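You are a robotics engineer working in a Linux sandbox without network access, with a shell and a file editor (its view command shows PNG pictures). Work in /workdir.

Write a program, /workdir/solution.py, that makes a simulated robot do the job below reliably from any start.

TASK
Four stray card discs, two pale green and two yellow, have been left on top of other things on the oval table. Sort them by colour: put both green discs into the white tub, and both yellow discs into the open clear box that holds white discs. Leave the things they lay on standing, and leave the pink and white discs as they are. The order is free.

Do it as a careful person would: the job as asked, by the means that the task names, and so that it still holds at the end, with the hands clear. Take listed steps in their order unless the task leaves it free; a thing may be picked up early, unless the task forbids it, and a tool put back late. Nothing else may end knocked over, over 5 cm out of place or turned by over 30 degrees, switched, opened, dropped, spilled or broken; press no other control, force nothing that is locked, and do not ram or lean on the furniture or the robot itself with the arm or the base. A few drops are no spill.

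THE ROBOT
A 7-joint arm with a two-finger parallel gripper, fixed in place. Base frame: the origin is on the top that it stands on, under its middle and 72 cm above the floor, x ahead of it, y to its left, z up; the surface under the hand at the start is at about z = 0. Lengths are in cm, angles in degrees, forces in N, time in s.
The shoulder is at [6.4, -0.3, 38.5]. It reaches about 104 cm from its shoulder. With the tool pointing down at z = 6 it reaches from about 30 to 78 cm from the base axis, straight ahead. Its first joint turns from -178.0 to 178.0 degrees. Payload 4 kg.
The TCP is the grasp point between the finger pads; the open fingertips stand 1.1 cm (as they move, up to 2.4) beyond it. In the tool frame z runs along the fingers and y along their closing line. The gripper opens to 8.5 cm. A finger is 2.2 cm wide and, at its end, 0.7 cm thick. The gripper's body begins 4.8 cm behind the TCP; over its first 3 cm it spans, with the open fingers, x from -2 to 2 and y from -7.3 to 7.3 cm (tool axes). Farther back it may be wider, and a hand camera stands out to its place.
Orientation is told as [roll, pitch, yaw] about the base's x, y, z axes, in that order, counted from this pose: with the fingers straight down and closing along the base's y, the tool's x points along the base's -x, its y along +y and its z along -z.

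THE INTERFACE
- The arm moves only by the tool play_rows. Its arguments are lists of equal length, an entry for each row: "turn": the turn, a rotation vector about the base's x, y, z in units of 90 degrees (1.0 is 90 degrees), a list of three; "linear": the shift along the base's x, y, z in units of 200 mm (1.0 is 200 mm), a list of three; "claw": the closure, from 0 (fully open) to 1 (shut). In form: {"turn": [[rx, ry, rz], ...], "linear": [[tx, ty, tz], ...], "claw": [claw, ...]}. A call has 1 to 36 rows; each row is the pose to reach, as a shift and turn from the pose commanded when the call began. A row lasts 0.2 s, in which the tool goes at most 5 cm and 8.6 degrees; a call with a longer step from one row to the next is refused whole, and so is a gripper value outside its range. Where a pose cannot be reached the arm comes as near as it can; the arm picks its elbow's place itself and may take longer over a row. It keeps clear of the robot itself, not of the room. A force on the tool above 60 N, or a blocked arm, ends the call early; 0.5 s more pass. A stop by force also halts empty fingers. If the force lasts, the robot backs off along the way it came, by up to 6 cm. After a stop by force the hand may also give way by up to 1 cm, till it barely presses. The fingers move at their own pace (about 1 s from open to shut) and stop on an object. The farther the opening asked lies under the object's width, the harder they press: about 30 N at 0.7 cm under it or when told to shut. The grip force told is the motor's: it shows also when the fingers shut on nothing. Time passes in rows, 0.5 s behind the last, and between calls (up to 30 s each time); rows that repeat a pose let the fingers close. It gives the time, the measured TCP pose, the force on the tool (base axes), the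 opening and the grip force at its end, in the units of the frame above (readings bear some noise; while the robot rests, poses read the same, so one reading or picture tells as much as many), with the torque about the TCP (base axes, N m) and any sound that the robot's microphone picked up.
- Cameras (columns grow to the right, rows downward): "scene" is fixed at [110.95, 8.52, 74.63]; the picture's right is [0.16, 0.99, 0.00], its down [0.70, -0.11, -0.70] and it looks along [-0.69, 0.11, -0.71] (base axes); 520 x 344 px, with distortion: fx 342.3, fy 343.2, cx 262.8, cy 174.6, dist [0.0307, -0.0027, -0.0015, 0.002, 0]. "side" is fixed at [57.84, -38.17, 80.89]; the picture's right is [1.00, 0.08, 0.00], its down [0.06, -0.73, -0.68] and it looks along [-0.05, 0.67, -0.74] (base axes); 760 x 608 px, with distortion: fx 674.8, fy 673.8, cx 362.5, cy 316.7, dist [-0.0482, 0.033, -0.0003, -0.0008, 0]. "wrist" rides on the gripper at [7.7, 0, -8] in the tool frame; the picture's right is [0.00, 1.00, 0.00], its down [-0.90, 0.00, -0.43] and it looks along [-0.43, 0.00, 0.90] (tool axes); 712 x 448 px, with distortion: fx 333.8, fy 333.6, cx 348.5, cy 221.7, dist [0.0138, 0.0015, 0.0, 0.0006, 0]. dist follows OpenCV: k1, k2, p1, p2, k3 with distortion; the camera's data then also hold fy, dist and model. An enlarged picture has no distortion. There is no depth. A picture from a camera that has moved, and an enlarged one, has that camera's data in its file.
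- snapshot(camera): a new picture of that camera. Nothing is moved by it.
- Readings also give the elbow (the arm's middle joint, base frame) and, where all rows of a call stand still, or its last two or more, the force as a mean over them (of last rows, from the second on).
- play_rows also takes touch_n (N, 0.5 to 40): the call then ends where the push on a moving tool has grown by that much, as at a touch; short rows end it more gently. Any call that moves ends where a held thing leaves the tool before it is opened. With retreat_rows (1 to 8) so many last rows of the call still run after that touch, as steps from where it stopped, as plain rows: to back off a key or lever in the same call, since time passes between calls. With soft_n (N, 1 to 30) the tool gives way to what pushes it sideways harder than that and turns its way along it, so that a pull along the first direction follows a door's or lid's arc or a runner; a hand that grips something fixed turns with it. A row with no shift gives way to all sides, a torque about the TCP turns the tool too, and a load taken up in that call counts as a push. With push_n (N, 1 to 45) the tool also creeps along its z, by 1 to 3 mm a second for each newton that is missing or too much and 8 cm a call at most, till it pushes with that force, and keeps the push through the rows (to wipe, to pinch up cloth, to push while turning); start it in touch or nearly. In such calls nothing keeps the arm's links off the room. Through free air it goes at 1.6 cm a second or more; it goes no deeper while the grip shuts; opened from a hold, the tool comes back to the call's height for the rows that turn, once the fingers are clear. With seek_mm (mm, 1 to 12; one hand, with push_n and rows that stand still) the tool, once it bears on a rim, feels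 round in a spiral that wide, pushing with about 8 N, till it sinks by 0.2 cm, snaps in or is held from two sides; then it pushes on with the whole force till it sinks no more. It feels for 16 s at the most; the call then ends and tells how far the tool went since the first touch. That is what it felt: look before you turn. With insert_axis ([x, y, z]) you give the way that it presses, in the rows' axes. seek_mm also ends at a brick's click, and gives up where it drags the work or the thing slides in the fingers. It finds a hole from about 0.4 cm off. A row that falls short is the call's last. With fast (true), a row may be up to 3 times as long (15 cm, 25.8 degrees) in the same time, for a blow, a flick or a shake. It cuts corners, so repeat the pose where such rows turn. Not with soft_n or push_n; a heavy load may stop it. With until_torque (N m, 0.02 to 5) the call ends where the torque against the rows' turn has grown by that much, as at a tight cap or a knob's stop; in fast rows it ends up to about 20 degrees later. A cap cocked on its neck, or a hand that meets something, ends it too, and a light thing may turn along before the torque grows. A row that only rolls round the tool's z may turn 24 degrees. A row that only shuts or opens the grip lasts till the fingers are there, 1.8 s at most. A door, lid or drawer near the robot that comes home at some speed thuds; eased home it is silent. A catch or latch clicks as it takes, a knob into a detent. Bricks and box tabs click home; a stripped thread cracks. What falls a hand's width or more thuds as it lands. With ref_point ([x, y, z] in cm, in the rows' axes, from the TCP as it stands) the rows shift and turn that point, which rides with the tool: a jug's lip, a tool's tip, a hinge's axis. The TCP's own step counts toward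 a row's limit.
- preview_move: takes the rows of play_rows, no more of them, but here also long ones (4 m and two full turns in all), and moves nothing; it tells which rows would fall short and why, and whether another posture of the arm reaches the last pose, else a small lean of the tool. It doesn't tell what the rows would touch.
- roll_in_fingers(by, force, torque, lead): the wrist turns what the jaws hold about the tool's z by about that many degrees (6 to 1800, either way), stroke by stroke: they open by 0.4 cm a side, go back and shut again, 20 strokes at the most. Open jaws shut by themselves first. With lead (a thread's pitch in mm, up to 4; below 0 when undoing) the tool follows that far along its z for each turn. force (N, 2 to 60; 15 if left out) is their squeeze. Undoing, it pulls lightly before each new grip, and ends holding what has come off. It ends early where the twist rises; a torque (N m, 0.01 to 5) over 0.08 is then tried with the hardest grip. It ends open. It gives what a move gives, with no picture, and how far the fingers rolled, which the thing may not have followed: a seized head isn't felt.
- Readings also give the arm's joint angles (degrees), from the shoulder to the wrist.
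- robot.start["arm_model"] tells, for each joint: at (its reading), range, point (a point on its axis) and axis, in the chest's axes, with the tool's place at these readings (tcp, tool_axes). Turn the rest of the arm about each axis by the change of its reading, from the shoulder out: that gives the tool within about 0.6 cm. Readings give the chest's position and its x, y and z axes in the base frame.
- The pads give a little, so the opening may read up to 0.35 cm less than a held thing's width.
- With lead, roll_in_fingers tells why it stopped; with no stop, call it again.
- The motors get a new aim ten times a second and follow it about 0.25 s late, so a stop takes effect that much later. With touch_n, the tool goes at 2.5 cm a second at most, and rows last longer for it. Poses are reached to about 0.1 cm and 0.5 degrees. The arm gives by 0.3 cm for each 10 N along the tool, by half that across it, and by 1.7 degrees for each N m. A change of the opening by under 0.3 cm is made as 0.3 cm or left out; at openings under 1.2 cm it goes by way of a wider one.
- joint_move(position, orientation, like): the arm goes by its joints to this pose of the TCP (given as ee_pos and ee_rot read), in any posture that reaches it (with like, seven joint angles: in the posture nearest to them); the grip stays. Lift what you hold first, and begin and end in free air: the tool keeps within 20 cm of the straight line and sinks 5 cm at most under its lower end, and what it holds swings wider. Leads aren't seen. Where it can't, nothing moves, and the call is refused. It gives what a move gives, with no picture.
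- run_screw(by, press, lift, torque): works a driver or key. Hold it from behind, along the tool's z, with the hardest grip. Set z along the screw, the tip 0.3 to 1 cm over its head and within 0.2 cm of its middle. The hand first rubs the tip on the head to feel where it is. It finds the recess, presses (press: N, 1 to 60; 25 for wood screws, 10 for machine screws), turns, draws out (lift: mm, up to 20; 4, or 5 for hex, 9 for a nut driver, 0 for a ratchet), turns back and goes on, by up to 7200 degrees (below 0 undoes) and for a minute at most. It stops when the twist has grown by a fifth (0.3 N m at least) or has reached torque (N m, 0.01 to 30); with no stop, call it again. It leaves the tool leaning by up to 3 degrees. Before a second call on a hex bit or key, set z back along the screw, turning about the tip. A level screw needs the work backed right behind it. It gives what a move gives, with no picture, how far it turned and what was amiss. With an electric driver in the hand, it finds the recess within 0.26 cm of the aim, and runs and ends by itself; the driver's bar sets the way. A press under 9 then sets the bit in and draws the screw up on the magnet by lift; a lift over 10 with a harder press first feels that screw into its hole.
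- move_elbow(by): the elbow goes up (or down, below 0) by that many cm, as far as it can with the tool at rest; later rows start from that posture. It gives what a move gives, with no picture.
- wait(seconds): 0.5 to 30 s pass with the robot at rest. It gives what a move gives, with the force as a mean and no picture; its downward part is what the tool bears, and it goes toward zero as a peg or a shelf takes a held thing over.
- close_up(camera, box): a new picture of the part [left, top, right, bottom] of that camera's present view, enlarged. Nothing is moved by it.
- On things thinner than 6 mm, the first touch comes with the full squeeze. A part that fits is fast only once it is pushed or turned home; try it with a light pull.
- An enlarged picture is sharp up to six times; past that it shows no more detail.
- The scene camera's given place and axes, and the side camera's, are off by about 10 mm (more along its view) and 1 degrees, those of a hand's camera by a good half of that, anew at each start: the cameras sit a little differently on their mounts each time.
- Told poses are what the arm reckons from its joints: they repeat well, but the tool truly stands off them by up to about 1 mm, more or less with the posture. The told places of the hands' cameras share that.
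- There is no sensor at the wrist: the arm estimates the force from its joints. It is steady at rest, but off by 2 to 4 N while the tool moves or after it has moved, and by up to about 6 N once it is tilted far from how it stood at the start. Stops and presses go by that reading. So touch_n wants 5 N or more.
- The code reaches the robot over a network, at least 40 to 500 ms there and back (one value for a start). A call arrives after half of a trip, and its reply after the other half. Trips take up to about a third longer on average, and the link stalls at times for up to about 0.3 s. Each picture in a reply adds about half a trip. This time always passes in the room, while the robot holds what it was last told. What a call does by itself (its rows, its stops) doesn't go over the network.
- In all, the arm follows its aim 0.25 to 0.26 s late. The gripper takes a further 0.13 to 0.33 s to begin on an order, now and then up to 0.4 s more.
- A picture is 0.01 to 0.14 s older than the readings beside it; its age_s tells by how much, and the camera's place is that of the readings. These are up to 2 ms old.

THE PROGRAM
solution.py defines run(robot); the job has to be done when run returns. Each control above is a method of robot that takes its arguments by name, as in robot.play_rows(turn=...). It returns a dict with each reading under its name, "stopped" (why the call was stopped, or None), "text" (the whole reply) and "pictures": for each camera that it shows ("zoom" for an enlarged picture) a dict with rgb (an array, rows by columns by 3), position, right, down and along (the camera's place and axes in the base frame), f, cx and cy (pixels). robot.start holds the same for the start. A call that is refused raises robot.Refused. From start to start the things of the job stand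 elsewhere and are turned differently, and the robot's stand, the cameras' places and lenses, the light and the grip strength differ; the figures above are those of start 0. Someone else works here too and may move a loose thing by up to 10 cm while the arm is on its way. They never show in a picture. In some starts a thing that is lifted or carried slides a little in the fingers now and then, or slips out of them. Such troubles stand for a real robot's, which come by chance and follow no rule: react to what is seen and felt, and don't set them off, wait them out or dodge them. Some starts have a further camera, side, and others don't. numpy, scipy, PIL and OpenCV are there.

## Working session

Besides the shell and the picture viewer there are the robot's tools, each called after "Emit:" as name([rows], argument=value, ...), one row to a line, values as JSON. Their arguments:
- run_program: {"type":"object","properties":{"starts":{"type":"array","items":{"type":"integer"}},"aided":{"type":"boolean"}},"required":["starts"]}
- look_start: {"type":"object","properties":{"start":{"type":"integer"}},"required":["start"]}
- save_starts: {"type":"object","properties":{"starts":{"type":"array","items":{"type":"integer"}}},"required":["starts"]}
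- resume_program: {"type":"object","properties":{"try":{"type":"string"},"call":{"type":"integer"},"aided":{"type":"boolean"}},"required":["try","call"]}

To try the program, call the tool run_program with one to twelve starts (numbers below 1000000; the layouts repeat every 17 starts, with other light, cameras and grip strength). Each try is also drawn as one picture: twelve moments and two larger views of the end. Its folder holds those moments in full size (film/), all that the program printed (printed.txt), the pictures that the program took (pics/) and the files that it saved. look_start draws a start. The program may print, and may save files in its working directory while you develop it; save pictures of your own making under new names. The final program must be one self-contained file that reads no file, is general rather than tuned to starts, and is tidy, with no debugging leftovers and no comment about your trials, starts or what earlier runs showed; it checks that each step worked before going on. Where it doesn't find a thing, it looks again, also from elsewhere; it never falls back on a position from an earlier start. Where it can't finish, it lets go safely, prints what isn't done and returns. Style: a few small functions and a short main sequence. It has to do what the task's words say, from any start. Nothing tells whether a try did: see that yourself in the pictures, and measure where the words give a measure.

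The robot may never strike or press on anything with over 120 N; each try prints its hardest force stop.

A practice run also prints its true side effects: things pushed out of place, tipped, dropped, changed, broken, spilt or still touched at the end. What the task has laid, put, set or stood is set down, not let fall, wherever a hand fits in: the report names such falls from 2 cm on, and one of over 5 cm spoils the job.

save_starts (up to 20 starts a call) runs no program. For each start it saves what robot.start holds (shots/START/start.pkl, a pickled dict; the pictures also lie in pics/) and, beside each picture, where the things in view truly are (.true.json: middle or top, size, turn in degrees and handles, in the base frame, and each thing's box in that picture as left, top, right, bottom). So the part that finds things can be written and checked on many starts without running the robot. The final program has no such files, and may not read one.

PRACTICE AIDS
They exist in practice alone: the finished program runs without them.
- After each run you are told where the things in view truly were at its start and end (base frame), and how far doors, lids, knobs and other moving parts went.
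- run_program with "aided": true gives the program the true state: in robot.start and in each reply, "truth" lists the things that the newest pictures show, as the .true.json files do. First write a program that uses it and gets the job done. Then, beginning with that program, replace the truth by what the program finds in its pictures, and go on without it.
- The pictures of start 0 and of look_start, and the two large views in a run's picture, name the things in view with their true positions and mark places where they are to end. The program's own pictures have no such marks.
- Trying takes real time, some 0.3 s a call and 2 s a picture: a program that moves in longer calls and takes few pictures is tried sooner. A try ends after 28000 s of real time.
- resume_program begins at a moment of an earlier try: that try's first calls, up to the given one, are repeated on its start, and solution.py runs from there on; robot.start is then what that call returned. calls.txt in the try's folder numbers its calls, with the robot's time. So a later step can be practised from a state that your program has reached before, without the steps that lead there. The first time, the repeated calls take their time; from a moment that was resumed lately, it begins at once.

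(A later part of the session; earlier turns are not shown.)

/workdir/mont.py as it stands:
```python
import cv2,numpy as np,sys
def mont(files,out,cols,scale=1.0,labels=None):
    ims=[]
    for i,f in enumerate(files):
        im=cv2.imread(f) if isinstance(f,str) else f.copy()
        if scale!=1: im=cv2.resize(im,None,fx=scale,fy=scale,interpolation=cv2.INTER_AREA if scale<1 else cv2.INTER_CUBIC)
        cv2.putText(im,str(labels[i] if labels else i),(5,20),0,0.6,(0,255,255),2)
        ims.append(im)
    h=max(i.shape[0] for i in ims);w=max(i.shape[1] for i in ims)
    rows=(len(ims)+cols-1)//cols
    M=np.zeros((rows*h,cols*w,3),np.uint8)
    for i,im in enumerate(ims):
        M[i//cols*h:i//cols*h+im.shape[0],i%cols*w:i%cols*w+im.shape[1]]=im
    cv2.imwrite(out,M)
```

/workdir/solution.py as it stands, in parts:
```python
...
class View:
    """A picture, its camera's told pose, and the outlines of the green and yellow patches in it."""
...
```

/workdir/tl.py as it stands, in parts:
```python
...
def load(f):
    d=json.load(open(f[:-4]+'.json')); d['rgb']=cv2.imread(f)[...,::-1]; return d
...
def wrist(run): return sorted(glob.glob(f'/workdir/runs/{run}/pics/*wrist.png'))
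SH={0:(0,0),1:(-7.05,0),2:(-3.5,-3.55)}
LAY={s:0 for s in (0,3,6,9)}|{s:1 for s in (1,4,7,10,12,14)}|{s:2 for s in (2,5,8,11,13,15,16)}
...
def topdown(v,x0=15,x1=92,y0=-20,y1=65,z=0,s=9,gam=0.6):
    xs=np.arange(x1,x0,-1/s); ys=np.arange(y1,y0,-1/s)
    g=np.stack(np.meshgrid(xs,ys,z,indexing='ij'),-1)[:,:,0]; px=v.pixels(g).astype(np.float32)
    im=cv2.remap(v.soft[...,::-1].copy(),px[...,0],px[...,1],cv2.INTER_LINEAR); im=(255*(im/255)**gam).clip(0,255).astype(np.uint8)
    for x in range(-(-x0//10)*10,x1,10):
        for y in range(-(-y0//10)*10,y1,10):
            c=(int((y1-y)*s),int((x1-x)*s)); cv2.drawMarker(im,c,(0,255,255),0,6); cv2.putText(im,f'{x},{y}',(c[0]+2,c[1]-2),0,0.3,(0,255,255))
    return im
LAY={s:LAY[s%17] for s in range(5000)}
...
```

Emit:
run_program(starts=[42,43,44,45,46,47,48,49,50,51,52,53])

```text
start 42: the program ran to its end; ended at 383 s after 192 calls; force stops 0; side effects: none; picture: runs/033_start42/film.png
truly, at the start (base frame, cm): card disc middle [75.7, 19.1, 6.3], turned -45.0 degrees; purple-seal clip box middle [56.7, -4.9, 3.4], turned -39.0 degrees; card disc middle [64.7, 24.4, 7.1], turned -45.0 degrees; card disc middle [56.2, 32.2, 6.7], turned -45.0 degrees; storage tub middle [29.8, 41.1, 5.8], turned -32.0 degrees; card disc middle [53.4, 44.2, 9.8], turned -45.0 degrees; glue stick cap middle [53.4, 44.2, 8.3], turned -45.0 degrees; flask cup middle [56.6, 32.5, 3.3], turned -45.0 degrees; card disc middle [38.9, 27.7, 0.2], turned -109.0 degrees; card disc middle [40.3, 21.9, 0.2], turned 115.0 degrees; card disc middle [37.8, 20.1, 0.6], turned -29.0 degrees; card disc middle [34.8, 25.8, 0.1], turned -43.0 degrees; card disc middle [37.4, 18.4, 0.5], turned 176.0 degrees; glue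 stick middle [53.4, 44.2, 4.5], turned -45.0 degrees; card disc middle [33.3, 20.2, 0.3], turned 13.0 degrees; card disc middle [40.5, 16.3, 0.5], turned 33.0 degrees
truly, at the end (base frame, cm): card disc middle [55.7, -3.2, 1.1], turned 90.0 degrees; purple-seal clip box middle [56.7, -4.8, 3.4], turned -39.0 degrees; card disc middle [55.7, -3.1, 1.2], turned 77.0 degrees; card disc middle [31.1, 41.4, 0.5], turned 126.0 degrees; storage tub middle [29.8, 41.1, 5.8], turned -32.0 degrees; card disc middle [31.4, 43.1, 0.7], turned -70.0 degrees; glue stick cap middle [53.4, 44.2, 8.3], turned -45.0 degrees
truly, parts that move: dial turns from 0 (shut) to 355 (open) degrees: 0 at the start, 0 to 0.2 on the way, 0.2 at the end; purple lid two-dot clip turns from 90 (shut) to 0 (open) degrees: -5 at the start, -5 to -5 on the way, -5 at the end; purple lid one-dot clip turns from 90 (shut) to 0 (open) degrees: -4 at the start, -4 to -4 on the way, -4 at the end; purple lid four-dot clip turns from 90 (shut) to 0 (open) degrees: 6 at the start, 6 to 6 on the way, 6 at the end; purple lid three-dot clip turns from 90 (shut) to 0 (open) degrees: 12 at the start, 12 to 12 on the way, 12 at the end

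start 43: the program ran to its end; ended at 360 s after 195 calls; force stops 0; side effects: none; picture: runs/033_start43/film.png
truly, at the start (base frame, cm): card disc middle [79.2, 22.7, 6.3], turned -45.0 degrees; purple-seal clip box middle [60.3, -1.3, 3.4], turned -39.0 degrees; card disc middle [68.2, 28.0, 7.1], turned -45.0 degrees; card disc middle [59.7, 35.7, 6.7], turned -45.0 degrees; storage tub middle [33.3, 44.6, 5.8], turned -32.0 degrees; card disc middle [56.9, 47.8, 9.8], turned -45.0 degrees; card disc middle [47.9, 13.0, 0.7], turned -178.0 degrees; card disc middle [43.1, 12.2, 0.5], turned 140.0 degrees; card disc middle [46.1, 13.9, 0.7], turned 123.0 degrees; card disc middle [48.4, 13.1, 0.6], turned -75.0 degrees; card disc middle [41.4, 7.1, 0.1], turned 137.0 degrees; card disc middle [40.3, 12.9, 0.2], turned -120.0 degrees; card disc middle [37.8, 7.1, 0.3], turned -47.0 degrees; card disc middle [44.9, 16.7, 0.3], turned -49.0 degrees; card disc middle [40.6, 17.4, 0.2], turned 179.0 degrees; card disc middle [54.5, 11.3, 0.1], turned 36.0 degrees
truly, at the end (base frame, cm): card disc middle [58.7, 0.8, 1.0], turned 83.0 degrees; purple-seal clip box middle [60.3, -1.3, 3.4], turned -39.0 degrees; card disc middle [59.1, 0.5, 1.2], turned 89.0 degrees; card disc middle [33.1, 47.0, 0.5], turned -31.0 degrees; storage tub middle [33.3, 44.6, 5.8], turned -32.0 degrees; card disc middle [34.8, 46.8, 0.7], turned -69.0 degrees
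truly, parts that move: dial turns from 0 (shut) to 355 (open) degrees: 0 at the start, 0 to 0.9 on the way, 0.9 at the end; purple lid two-dot clip turns from 90 (shut) to 0 (open) degrees: -5 at the start, -5 to -5 on the way, -5 at the end; purple lid one-dot clip turns from 90 (shut) to 0 (open) degrees: -4 at the start, -4 to -4 on the way, -4 at the end; purple lid four-dot clip turns from 90 (shut) to 0 (open) degrees: 6 at the start, 6 to 6 on the way, 6 at the end; purple lid three-dot clip turns from 90 (shut) to 0 (open) degrees: 12 at the start, 12 to 12 on the way, 12 at the end

start 44: the program ran to its end; ended at 402 s after 196 calls; force stops 0; side effects: none; picture: runs/033_start44/film.png
truly, at the start (base frame, cm): card disc middle [72.1, 22.6, 6.3], turned -45.0 degrees; purple-seal clip box middle [53.2, -1.3, 3.4], turned -39.0 degrees; card disc middle [61.2, 27.9, 7.1], turned -45.0 degrees; card disc middle [52.7, 35.7, 6.7], turned -45.0 degrees; storage tub middle [26.3, 44.6, 5.8], turned -32.0 degrees; card disc middle [49.9, 47.7, 9.8], turned -45.0 degrees; card disc middle [25.8, 41.4, 0.4], turned 134.0 degrees; glue stick cap middle [49.9, 47.7, 8.3], turned -45.0 degrees; card disc middle [26.6, 49.5, 0.4], turned 140.0 degrees; card disc middle [24.4, 28.2, 0.1], turned -118.0 degrees; card disc middle [31.3, 29.4, 0.1], turned -43.0 degrees; card disc middle [35.4, 31.3, 0.2], turned -109.0 degrees
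truly, at the end (base frame, cm): card disc middle [52.2, 0.3, 1.1], turned 80.0 degrees; purple-seal clip box middle [53.2, -1.3, 3.4], turned -39.0 degrees; card disc middle [51.8, 0.7, 1.2], turned 76.0 degrees; card disc middle [26.8, 46.0, 0.5], turned -71.0 degrees; storage tub middle [26.3, 44.6, 5.8], turned -32.0 degrees; card disc middle [26.6, 46.4, 0.7], turned 126.0 degrees
truly, parts that move: dial turns from 0 (shut) to 355 (open) degrees: 0 at the start, 0 to 0.6 on the way, 0.6 at the end; purple lid two-dot clip turns from 90 (shut) to 0 (open) degrees: -5 at the start, -5 to -5 on the way, -5 at the end; purple lid one-dot clip turns from 90 (shut) to 0 (open) degrees: -4 at the start, -4 to -4 on the way, -4 at the end; purple lid four-dot clip turns from 90 (shut) to 0 (open) degrees: 6 at the start, 6 to 6 on the way, 6 at the end; purple lid three-dot clip turns from 90 (shut) to 0 (open) degrees: 12 at the start, 12 to 12 on the way, 12 at the end

start 45: the program ran to its end; ended at 368 s after 193 calls; force stops 0; side effects: none; picture: runs/033_start45/film.png
truly, at the start (base frame, cm): card disc middle [75.7, 19.1, 6.3], turned -45.0 degrees; purple-seal clip box middle [56.7, -4.9, 3.4], turned -39.0 degrees; card disc middle [64.7, 24.4, 7.1], turned -45.0 degrees; card disc middle [56.2, 32.2, 6.7], turned -45.0 degrees; storage tub middle [29.8, 41.1, 5.8], turned -32.0 degrees; card disc middle [53.4, 44.2, 9.8], turned -45.0 degrees; card disc middle [29.3, 37.8, 0.4], turned 134.0 degrees; card disc middle [30.2, 46.0, 0.4], turned 140.0 degrees; card disc middle [27.9, 24.7, 0.1], turned -118.0 degrees; card disc middle [34.8, 25.8, 0.1], turned -43.0 degrees; glue stick cap middle [53.4, 44.2, 8.3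], turned -45.0 degrees; card disc middle [38.9, 27.7, 0.2], turned -109.0 degrees; card disc middle [27.5, 18.9, 0.3], turned 55.0 degrees; card disc middle [33.3, 20.2, 0.3], turned 13.0 degrees; card disc middle [37.8, 20.1, 0.6], turned -29.0 degrees; card disc middle [40.3, 21.9, 0.2], turned 115.0 degrees
truly, at the end (base frame, cm): card disc middle [58.6, -5.6, 1.2], turned -143.0 degrees; purple-seal clip box middle [56.7, -4.8, 3.4], turned -39.0 degrees; card disc middle [58.7, -5.6, 1.3], turned -138.0 degrees; card disc middle [30.4, 42.9, 0.5], turned -70.0 degrees; storage tub middle [29.8, 41.1, 5.8], turned -32.0 degrees; card disc middle [31.3, 43.1, 0.7], turned -70.0 degrees
truly, parts that move: dial turns from 0 (shut) to 355 (open) degrees: 0 at the start, 0 to 1 on the way, 1 at the end; purple lid two-dot clip turns from 90 (shut) to 0 (open) degrees: -5 at the start, -5 to -5 on the way, -5 at the end; purple lid one-dot clip turns from 90 (shut) to 0 (open) degrees: -4 at the start, -4 to -4 on the way, -4 at the end; purple lid four-dot clip turns from 90 (shut) to 0 (open) degrees: 6 at the start, 6 to 6 on the way, 6 at the end; purple lid three-dot clip turns from 90 (shut) to 0 (open) degrees: 12 at the start, 12 to 12 on the way, 12 at the end

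start 46: the program ran to its end; ended at 351 s after 192 calls; force stops 0; side effects: none; picture: runs/033_start46/film.png
truly, at the start (base frame, cm): card disc middle [72.1, 22.6, 6.3], turned -45.0 degrees; purple-seal clip box middle [53.2, -1.3, 3.4], turned -39.0 degrees; card disc middle [61.2, 27.9, 7.1], turned -45.0 degrees; card disc middle [52.7, 35.7, 6.7], turned -45.0 degrees; storage tub middle [26.3, 44.6, 5.8], turned -32.0 degrees; card disc middle [49.9, 47.7, 9.8], turned -45.0 degrees; card disc middle [25.8, 41.4, 0.4], turned 134.0 degrees; card disc middle [31.3, 29.4, 0.1], turned -43.0 degrees; card disc middle [24.4, 28.2, 0.1], turned -118.0 degrees; card disc middle [35.4, 31.3, 0.2], turned -109.0 degrees; glue stick cap middle [49.9, 47.7, 8.3], turned -45.0 degrees; card disc middle [29.8, 23.8, 0.3], turned 13.0 degrees; card disc middle [34.2, 23.6, 0.6], turned -29.0 degrees; card disc middle [24.0, 22.5, 0.3], turned 55.0 degrees; card disc middle [36.8, 25.5, 0.2], turned 115.0 degrees; card disc middle [33.9, 22.0, 0.5], turned 176.0 degrees
truly, at the end (base frame, cm): card disc middle [52.0, 0.4, 1.1], turned 77.0 degrees; purple-seal clip box middle [53.2, -1.3, 3.4], turned -39.0 degrees; card disc middle [52.0, 0.5, 1.2], turned 77.0 degrees; card disc middle [26.9, 46.1, 0.5], turned -72.0 degrees; storage tub middle [26.3, 44.6, 5.8], turned -32.0 degrees; card disc middle [26.6, 46.4, 0.7], turned 126.0 degrees
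truly, parts that move: dial turns from 0 (shut) to 355 (open) degrees: 0 at the start, 0 to 0 on the way, 0 at the end; purple lid two-dot clip turns from 90 (shut) to 0 (open) degrees: -5 at the start, -5 to -5 on the way, -5 at the end; purple lid one-dot clip turns from 90 (shut) to 0 (open) degrees: -4 at the start, -4 to -4 on the way, -4 at the end; purple lid four-dot clip turns from 90 (shut) to 0 (open) degrees: 6 at the start, 6 to 6 on the way, 6 at the end; purple lid three-dot clip turns from 90 (shut) to 0 (open) degrees: 12 at the start, 12 to 12 on the way, 12 at the end

start 47: the program ran to its end; ended at 346 s after 193 calls; force stops 0; side effects: none; picture: runs/033_start47/film.png
truly, at the start (base frame, cm): card disc middle [75.7, 19.1, 6.3], turned -45.0 degrees; purple-seal clip box middle [56.7, -4.8, 3.4], turned -39.0 degrees; card disc middle [64.7, 24.4, 7.1], turned -45.0 degrees; card disc middle [56.2, 32.2, 6.7], turned -45.0 degrees; storage tub middle [29.8, 41.1, 5.8], turned -32.0 degrees; card disc middle [53.4, 44.2, 9.8], turned -45.0 degrees; card disc middle [37.8, 20.1, 0.6], turned -29.0 degrees; card disc middle [37.4, 18.4, 0.5], turned 176.0 degrees; card disc middle [40.5, 16.3, 0.5], turned 33.0 degrees; card disc middle [40.3, 21.9, 0.2], turned 115.0 degrees; card disc middle [37.1, 13.9, 0.2], turned 179.0 degrees; card disc middle [41.3, 13.1, 0.3], turned -49.0 degrees; card disc middle [33.0, 14.2, 0.6], turned -32.0 degrees; card disc middle [33.3, 20.2, 0.3], turned 13.0 degrees; card disc middle [42.5, 10.4, 0.7], turned 123.0 degrees; card disc middle [39.5, 8.6, 0.5], turned 140.0 degrees
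truly, at the end (base frame, cm): card disc middle [55.3, -2.9, 1.0], turned 83.0 degrees; purple-seal clip box middle [56.7, -4.8, 3.4], turned -39.0 degrees; card disc middle [59.8, -6.7, 1.4], turned 26.0 degrees; card disc middle [30.3, 42.9, 0.5], turned -70.0 degrees; storage tub middle [29.8, 41.1, 5.8], turned -32.0 degrees; card disc middle [31.6, 43.4, 0.7], turned -69.0 degrees; glue stick cap middle [53.4, 44.2, 8.3], turned -45.0 degrees
truly, parts that move: dial turns from 0 (shut) to 355 (open) degrees: 0 at the start, 0 to 0.9 on the way, 0.9 at the end; purple lid two-dot clip turns from 90 (shut) to 0 (open) degrees: -5 at the start, -5 to -5 on the way, -5 at the end; purple lid one-dot clip turns from 90 (shut) to 0 (open) degrees: -4 at the start, -4 to -4 on the way, -4 at the end; purple lid four-dot clip turns from 90 (shut) to 0 (open) degrees: 6 at the start, 6 to 6 on the way, 6 at the end; purple lid three-dot clip turns from 90 (shut) to 0 (open) degrees: 12 at the start, 12 to 12 on the way, 12 at the end

start 48: the program ran to its end; ended at 353 s after 190 calls; force stops 0; side effects: none; picture: runs/033_start48/film.png
truly, at the start (base frame, cm): card disc middle [72.1, 22.7, 6.3], turned -45.0 degrees; purple-seal clip box middle [53.2, -1.3, 3.4], turned -39.0 degrees; card disc middle [61.2, 28.0, 7.1], turned -45.0 degrees; card disc middle [52.7, 35.7, 6.7], turned -45.0 degrees; storage tub middle [26.2, 44.6, 5.8], turned -32.0 degrees; card disc middle [49.8, 47.7, 9.8], turned -45.0 degrees; card disc middle [25.8, 41.4, 0.4], turned 134.0 degrees; card disc middle [26.6, 49.5, 0.4], turned 140.0 degrees; card disc middle [24.4, 28.2, 0.1], turned -118.0 degrees; card disc middle [31.3, 29.4,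 0.1], turned -43.0 degrees; card disc middle [35.3, 31.3, 0.2], turned -109.0 degrees; card disc middle [24.0, 22.5, 0.3], turned 55.0 degrees; card disc middle [29.8, 23.8, 0.3], turned 13.0 degrees; glue stick cap middle [49.8, 47.7, 8.3], turned -45.0 degrees; card disc middle [34.2, 23.6, 0.6], turned -29.0 degrees; card disc middle [22.7, 18.1, 0.3], turned 64.0 degrees
truly, at the end (base frame, cm): card disc middle [54.9, -1.8, 1.2], turned -125.0 degrees; purple-seal clip box middle [53.2, -1.3, 3.4], turned -39.0 degrees; card disc middle [55.1, -1.9, 1.3], turned -137.0 degrees; card disc middle [26.2, 47.0, 0.5], turned -41.0 degrees; storage tub middle [26.2, 44.6, 5.8], turned -32.0 degrees; card disc middle [27.8, 46.5, 0.7], turned -69.0 degrees
truly, parts that move: dial turns from 0 (shut) to 355 (open) degrees: 0 at the start, 0 to 0.4 on the way, 0.4 at the end; purple lid two-dot clip turns from 90 (shut) to 0 (open) degrees: -5 at the start, -5 to -5 on the way, -5 at the end; purple lid one-dot clip turns from 90 (shut) to 0 (open) degrees: -4 at the start, -4 to -4 on the way, -4 at the end; purple lid four-dot clip turns from 90 (shut) to 0 (open) degrees: 6 at the start, 6 to 6 on the way, 6 at the end; purple lid three-dot clip turns from 90 (shut) to 0 (open) degrees: 12 at the start, 12 to 12 on the way, 12 at the end

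start 49: the program ran to its end; ended at 378 s after 195 calls; force stops 0; side effects: none; picture: runs/033_start49/film.png
truly, at the start (base frame, cm): card disc middle [75.7, 19.1, 6.3], turned -45.0 degrees; purple-seal clip box middle [56.7, -4.8, 3.4], turned -39.0 degrees; card disc middle [64.7, 24.4, 7.1], turned -45.0 degrees; card disc middle [56.2, 32.2, 6.7], turned -45.0 degrees; storage tub middle [29.8, 41.1, 5.8], turned -32.0 degrees; card disc middle [53.4, 44.2, 9.8], turned -45.0 degrees; card disc middle [53.2, 8.2, 0.2], turned 63.0 degrees; card disc middle [51.0, 7.8, 0.1], turned 36.0 degrees; card disc middle [58.9, -5.9, 1.1], turned -150.0 degrees; card disc middle [58.9, -6.0, 0.9], turned 30.0 degrees; card disc middle [58.8, -5.9, 0.8], turned -35.0 degrees; card disc middle [57.8, 11.4, 0.2], turned -90.0 degrees; card disc middle [58.9, -6.0, 0.7], turned 50.0 degrees; purple lid three-dot clip middle [63.7, -1.7, 0.6], turned to 12.0 degrees (shut 90.0, open 0.0); card disc middle [44.4, 9.5, 0.7], turned -178.0 degrees; card disc middle [44.9, 9.6, 0.6], turned -75.0 degrees
truly, at the end (base frame, cm): card disc middle [55.7, -3.2, 1.1], turned 77.0 degrees; purple-seal clip box middle [56.7, -4.8, 3.4], turned -39.0 degrees; card disc middle [58.5, -5.4, 1.3], turned -135.0 degrees; card disc middle [31.0, 41.9, 0.5], turned 124.0 degrees; storage tub middle [29.8, 41.1, 5.8], turned -32.0 degrees; card disc middle [30.9, 41.6, 0.7], turned -70.0 degrees; glue stick cap middle [53.4, 44.2, 8.3], turned -45.0 degrees
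truly, parts that move: purple lid three-dot clip turns from 90 (shut) to 0 (open) degrees: 12 at the start, 12 to 12 on the way, 12 at the end; dial turns from 0 (shut) to 355 (open) degrees: 0 at the start, 0 to 0.7 on the way, 0.7 at the end; purple lid two-dot clip turns from 90 (shut) to 0 (open) degrees: -5 at the start, -5 to -5 on the way, -5 at the end; purple lid one-dot clip turns from 90 (shut) to 0 (open) degrees: -4 at the start, -4 to -4 on the way, -4 at the end; purple lid four-dot clip turns from 90 (shut) to 0 (open) degrees: 6 at the start, 6 to 6 on the way, 6 at the end

start 50: the program ran to its end; ended at 342 s after 191 calls; force stops 0; side effects: none; picture: runs/033_start50/film.png
truly, at the start (base frame, cm): card disc middle [75.7, 19.1, 6.3], turned -45.0 degrees; purple-seal clip box middle [56.7, -4.8, 3.4], turned -39.0 degrees; card disc middle [64.7, 24.4, 7.1], turned -45.0 degrees; card disc middle [56.2, 32.2, 6.7], turned -45.0 degrees; storage tub middle [29.8, 41.1, 5.8], turned -32.0 degrees; card disc middle [53.4, 44.2, 9.8], turned -45.0 degrees; glue stick middle [53.4, 44.2, 4.5], turned -45.0 degrees; flask cup middle [56.6, 32.5, 3.3], turned -45.0 degrees; card disc middle [38.9, 27.7, 0.2], turned -109.0 degrees; card disc middle [34.8, 25.8, 0.1], turned -43.0 degrees; card disc middle [29.3, 37.8, 0.4], turned 134.0 degrees; card disc middle [40.3, 21.9, 0.2], turned 115.0 degrees; card disc middle [37.8, 20.1, 0.6], turned -29.0 degrees; card disc middle [30.1, 46.0, 0.4], turned 140.0 degrees; card disc middle [37.4, 18.4, 0.5], turned 176.0 degrees; card disc middle [33.3, 20.2, 0.3], turned 13.0 degrees
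truly, at the end (base frame, cm): card disc middle [54.9, -2.5, 1.0], turned 87.0 degrees; purple-seal clip box middle [56.7, -4.8, 3.4], turned -39.0 degrees; card disc middle [55.6, -3.0, 1.2], turned 76.0 degrees; card disc middle [29.8, 43.6, 0.5], turned -40.0 degrees; storage tub middle [29.8, 41.1, 5.8], turned -32.0 degrees; card disc middle [30.5, 43.0, 0.7], turned 125.0 degrees
truly, parts that move: dial turns from 0 (shut) to 355 (open) degrees: 0 at the start, 0 to 0.3 on the way, 0.1 at the end; purple lid two-dot clip turns from 90 (shut) to 0 (open) degrees: -5 at the start, -5 to -5 on the way, -5 at the end; purple lid one-dot clip turns from 90 (shut) to 0 (open) degrees: -4 at the start, -4 to -4 on the way, -4 at the end; purple lid four-dot clip turns from 90 (shut) to 0 (open) degrees: 6 at the start, 6 to 6 on the way, 6 at the end; purple lid three-dot clip turns from 90 (shut) to 0 (open) degrees: 12 at the start, 12 to 12 on the way, 12 at the end

start 51: the program ran to its end; ended at 359 s after 192 calls; force stops 0; side effects: none; picture: runs/033_start51/film.png
truly, at the start (base frame, cm): card disc middle [79.2, 22.7, 6.3], turned -45.0 degrees; purple-seal clip box middle [60.3, -1.3, 3.4], turned -39.0 degrees; card disc middle [68.2, 28.0, 7.1], turned -45.0 degrees; card disc middle [59.7, 35.7, 6.7], turned -45.0 degrees; storage tub middle [33.3, 44.6, 5.8], turned -32.0 degrees; card disc middle [56.9, 47.8, 9.8], turned -45.0 degrees; card disc middle [37.8, 7.1, 0.3], turned -47.0 degrees; card disc middle [41.4, 7.1, 0.1], turned 137.0 degrees; card disc middle [43.1, 12.2, 0.5], turned 140.0 degrees
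truly, at the end (base frame, cm): card disc middle [59.2, 0.4, 1.1], turned 90.0 degrees; purple-seal clip box middle [60.3, -1.3, 3.4], turned -39.0 degrees; card disc middle [58.9, 0.7, 1.2], turned 91.0 degrees; card disc middle [33.3, 47.1, 0.5], turned -29.0 degrees; storage tub middle [33.3, 44.6, 5.8], turned -32.0 degrees; card disc middle [35.0, 46.9, 0.7], turned -70.0 degrees
truly, parts that move: dial turns from 0 (shut) to 355 (open) degrees: 0 at the start, 0 to 0.7 on the way, 0.6 at the end; purple lid two-dot clip turns from 90 (shut) to 0 (open) degrees: -5 at the start, -5 to -5 on the way, -5 at the end; purple lid one-dot clip turns from 90 (shut) to 0 (open) degrees: -4 at the start, -4 to -4 on the way, -4 at the end; purple lid four-dot clip turns from 90 (shut) to 0 (open) degrees: 6 at the start, 6 to 6 on the way, 6 at the end; purple lid three-dot clip turns from 90 (shut) to 0 (open) degrees: 12 at the start, 12 to 12 on the way, 12 at the end

start 52: the program ran to its end; ended at 382 s after 190 calls; force stops 0; side effects: none; picture: runs/033_start52/film.png
truly, at the start (base frame, cm): card disc middle [72.1, 22.7, 6.3], turned -45.0 degrees; purple-seal clip box middle [53.2, -1.3, 3.4], turned -39.0 degrees; card disc middle [61.2, 28.0, 7.1], turned -45.0 degrees; card disc middle [52.7, 35.7, 6.7], turned -45.0 degrees; storage tub middle [26.2, 44.6, 5.8], turned -32.0 degrees; card disc middle [49.8, 47.7, 9.8], turned -45.0 degrees; card disc middle [55.3, -2.4, 1.1], turned -150.0 degrees; card disc middle [55.3, -2.5, 0.9], turned 30.0 degrees; card disc middle [55.4, -2.4, 0.7], turned 50.0 degrees; purple lid three-dot clip middle [60.1, 1.9, 0.6], turned to 12.0 degrees (shut 90.0, open 0.0);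 card disc middle [47.4, 11.3, 0.1], turned 36.0 degrees; card disc middle [34.3, 7.1, 0.1], turned 137.0 degrees; card disc middle [40.8, 13.0, 0.7], turned -178.0 degrees; card disc middle [49.7, 11.7, 0.2], turned 63.0 degrees; card disc middle [41.3, 13.1, 0.6], turned -75.0 degrees; card disc middle [36.0, 12.2, 0.5], turned 140.0 degrees
truly, at the end (base frame, cm): card disc middle [52.1, 0.4, 1.1], turned 76.0 degrees; purple-seal clip box middle [53.2, -1.3, 3.4], turned -39.0 degrees; card disc middle [51.7, 0.7, 1.2], turned 74.0 degrees; card disc middle [26.9, 46.0, 0.5], turned -69.0 degrees; storage tub middle [26.2, 44.6, 5.8], turned -32.0 degrees; card disc middle [26.5, 46.4, 0.7], turned 127.0 degrees
truly, parts that move: purple lid three-dot clip turns from 90 (shut) to 0 (open) degrees: 12 at the start, 12 to 12 on the way, 12 at the end; dial turns from 0 (shut) to 355 (open) degrees: 0 at the start, 0 to 1 on the way, 1 at the end; purple lid two-dot clip turns from 90 (shut) to 0 (open) degrees: -5 at the start, -5 to -5 on the way, -5 at the end; purple lid one-dot clip turns from 90 (shut) to 0 (open) degrees: -4 at the start, -4 to -4 on the way, -4 at the end; purple lid four-dot clip turns from 90 (shut) to 0 (open) degrees: 6 at the start, 6 to 6 on the way, 6 at the end

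start 53: the program ran to its end; ended at 344 s after 191 calls; force stops 0; side effects: none; picture: runs/033_start53/film.png
truly, at the start (base frame, cm): card disc middle [75.7, 19.1, 6.3], turned -45.0 degrees; purple-seal clip box middle [56.7, -4.9, 3.4], turned -39.0 degrees; card disc middle [64.7, 24.4, 7.1], turned -45.0 degrees; card disc middle [56.2, 32.2, 6.7], turned -45.0 degrees; storage tub middle [29.8, 41.1, 5.8], turned -32.0 degrees; card disc middle [53.4, 44.2, 9.8], turned -45.0 degrees; card disc middle [38.9, 27.7, 0.2], turned -109.0 degrees; card disc middle [34.8, 25.8, 0.1], turned -43.0 degrees; card disc middle [29.3, 37.8, 0.4], turned 134.0 degrees; card disc middle [27.9, 24.7, 0.1], turned -118.0 degrees; card disc middle [37.8, 20.1, 0.6], turned -29.0 degrees; card disc middle [33.3, 20.2, 0.3], turned 13.0 degrees; card disc middle [40.3, 21.9, 0.2], turned 115.0 degrees; card disc middle [37.4, 18.4, 0.5], turned 176.0 degrees; card disc middle [27.5, 18.9, 0.3], turned 55.0 degrees; card disc middle [30.2, 46.0, 0.4], turned 140.0 degrees
truly, at the end (base frame, cm): card disc middle [55.2, -2.8, 1.0], turned 86.0 degrees; purple-seal clip box middle [56.7, -4.8, 3.4], turned -39.0 degrees; card disc middle [55.6, -3.1, 1.2], turned 76.0 degrees; card disc middle [30.8, 42.7, 0.5], turned -69.0 degrees; storage tub middle [29.8, 41.1, 5.8], turned -32.0 degrees; card disc middle [30.5, 43.7, 0.7], turned 140.0 degrees; glue stick cap middle [53.4, 44.2, 8.3], turned -45.0 degrees
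truly, parts that move: dial turns from 0 (shut) to 355 (open) degrees: 0 at the start, 0 to 1.1 on the way, 0.2 at the end; purple lid two-dot clip turns from 90 (shut) to 0 (open) degrees: -5 at the start, -5 to -5 on the way, -5 at the end; purple lid one-dot clip turns from 90 (shut) to 0 (open) degrees: -4 at the start, -4 to -4 on the way, -4 at the end; purple lid four-dot clip turns from 90 (shut) to 0 (open) degrees: 6 at the start, 6 to 6 on the way, 6 at the end; purple lid three-dot clip turns from 90 (shut) to 0 (open) degrees: 12 at the start, 12 to 12 on the way, 12 at the end
```

```bash
cd /workdir && cat runs/033_*/printed.txt | wc -c; cp solution.py /tmp/solution_v1.py; python3 - <<'E'
from tl import *
rows=[]
for s in (43,47,52):
    W=wrist(f'033_start{s}'); sh=SH[LAY[s]]
    rows.append(np.vstack([topdown(View(load(W[i])),int(22+sh[0]),int(22+sh[0])+66,int(-12+sh[1]),int(-12+sh[1])+70,z=1,s=5) for i in (2,-2)]))
cv2.imwrite('m1.png',np.hstack(rows))
E
```

```text
0
```

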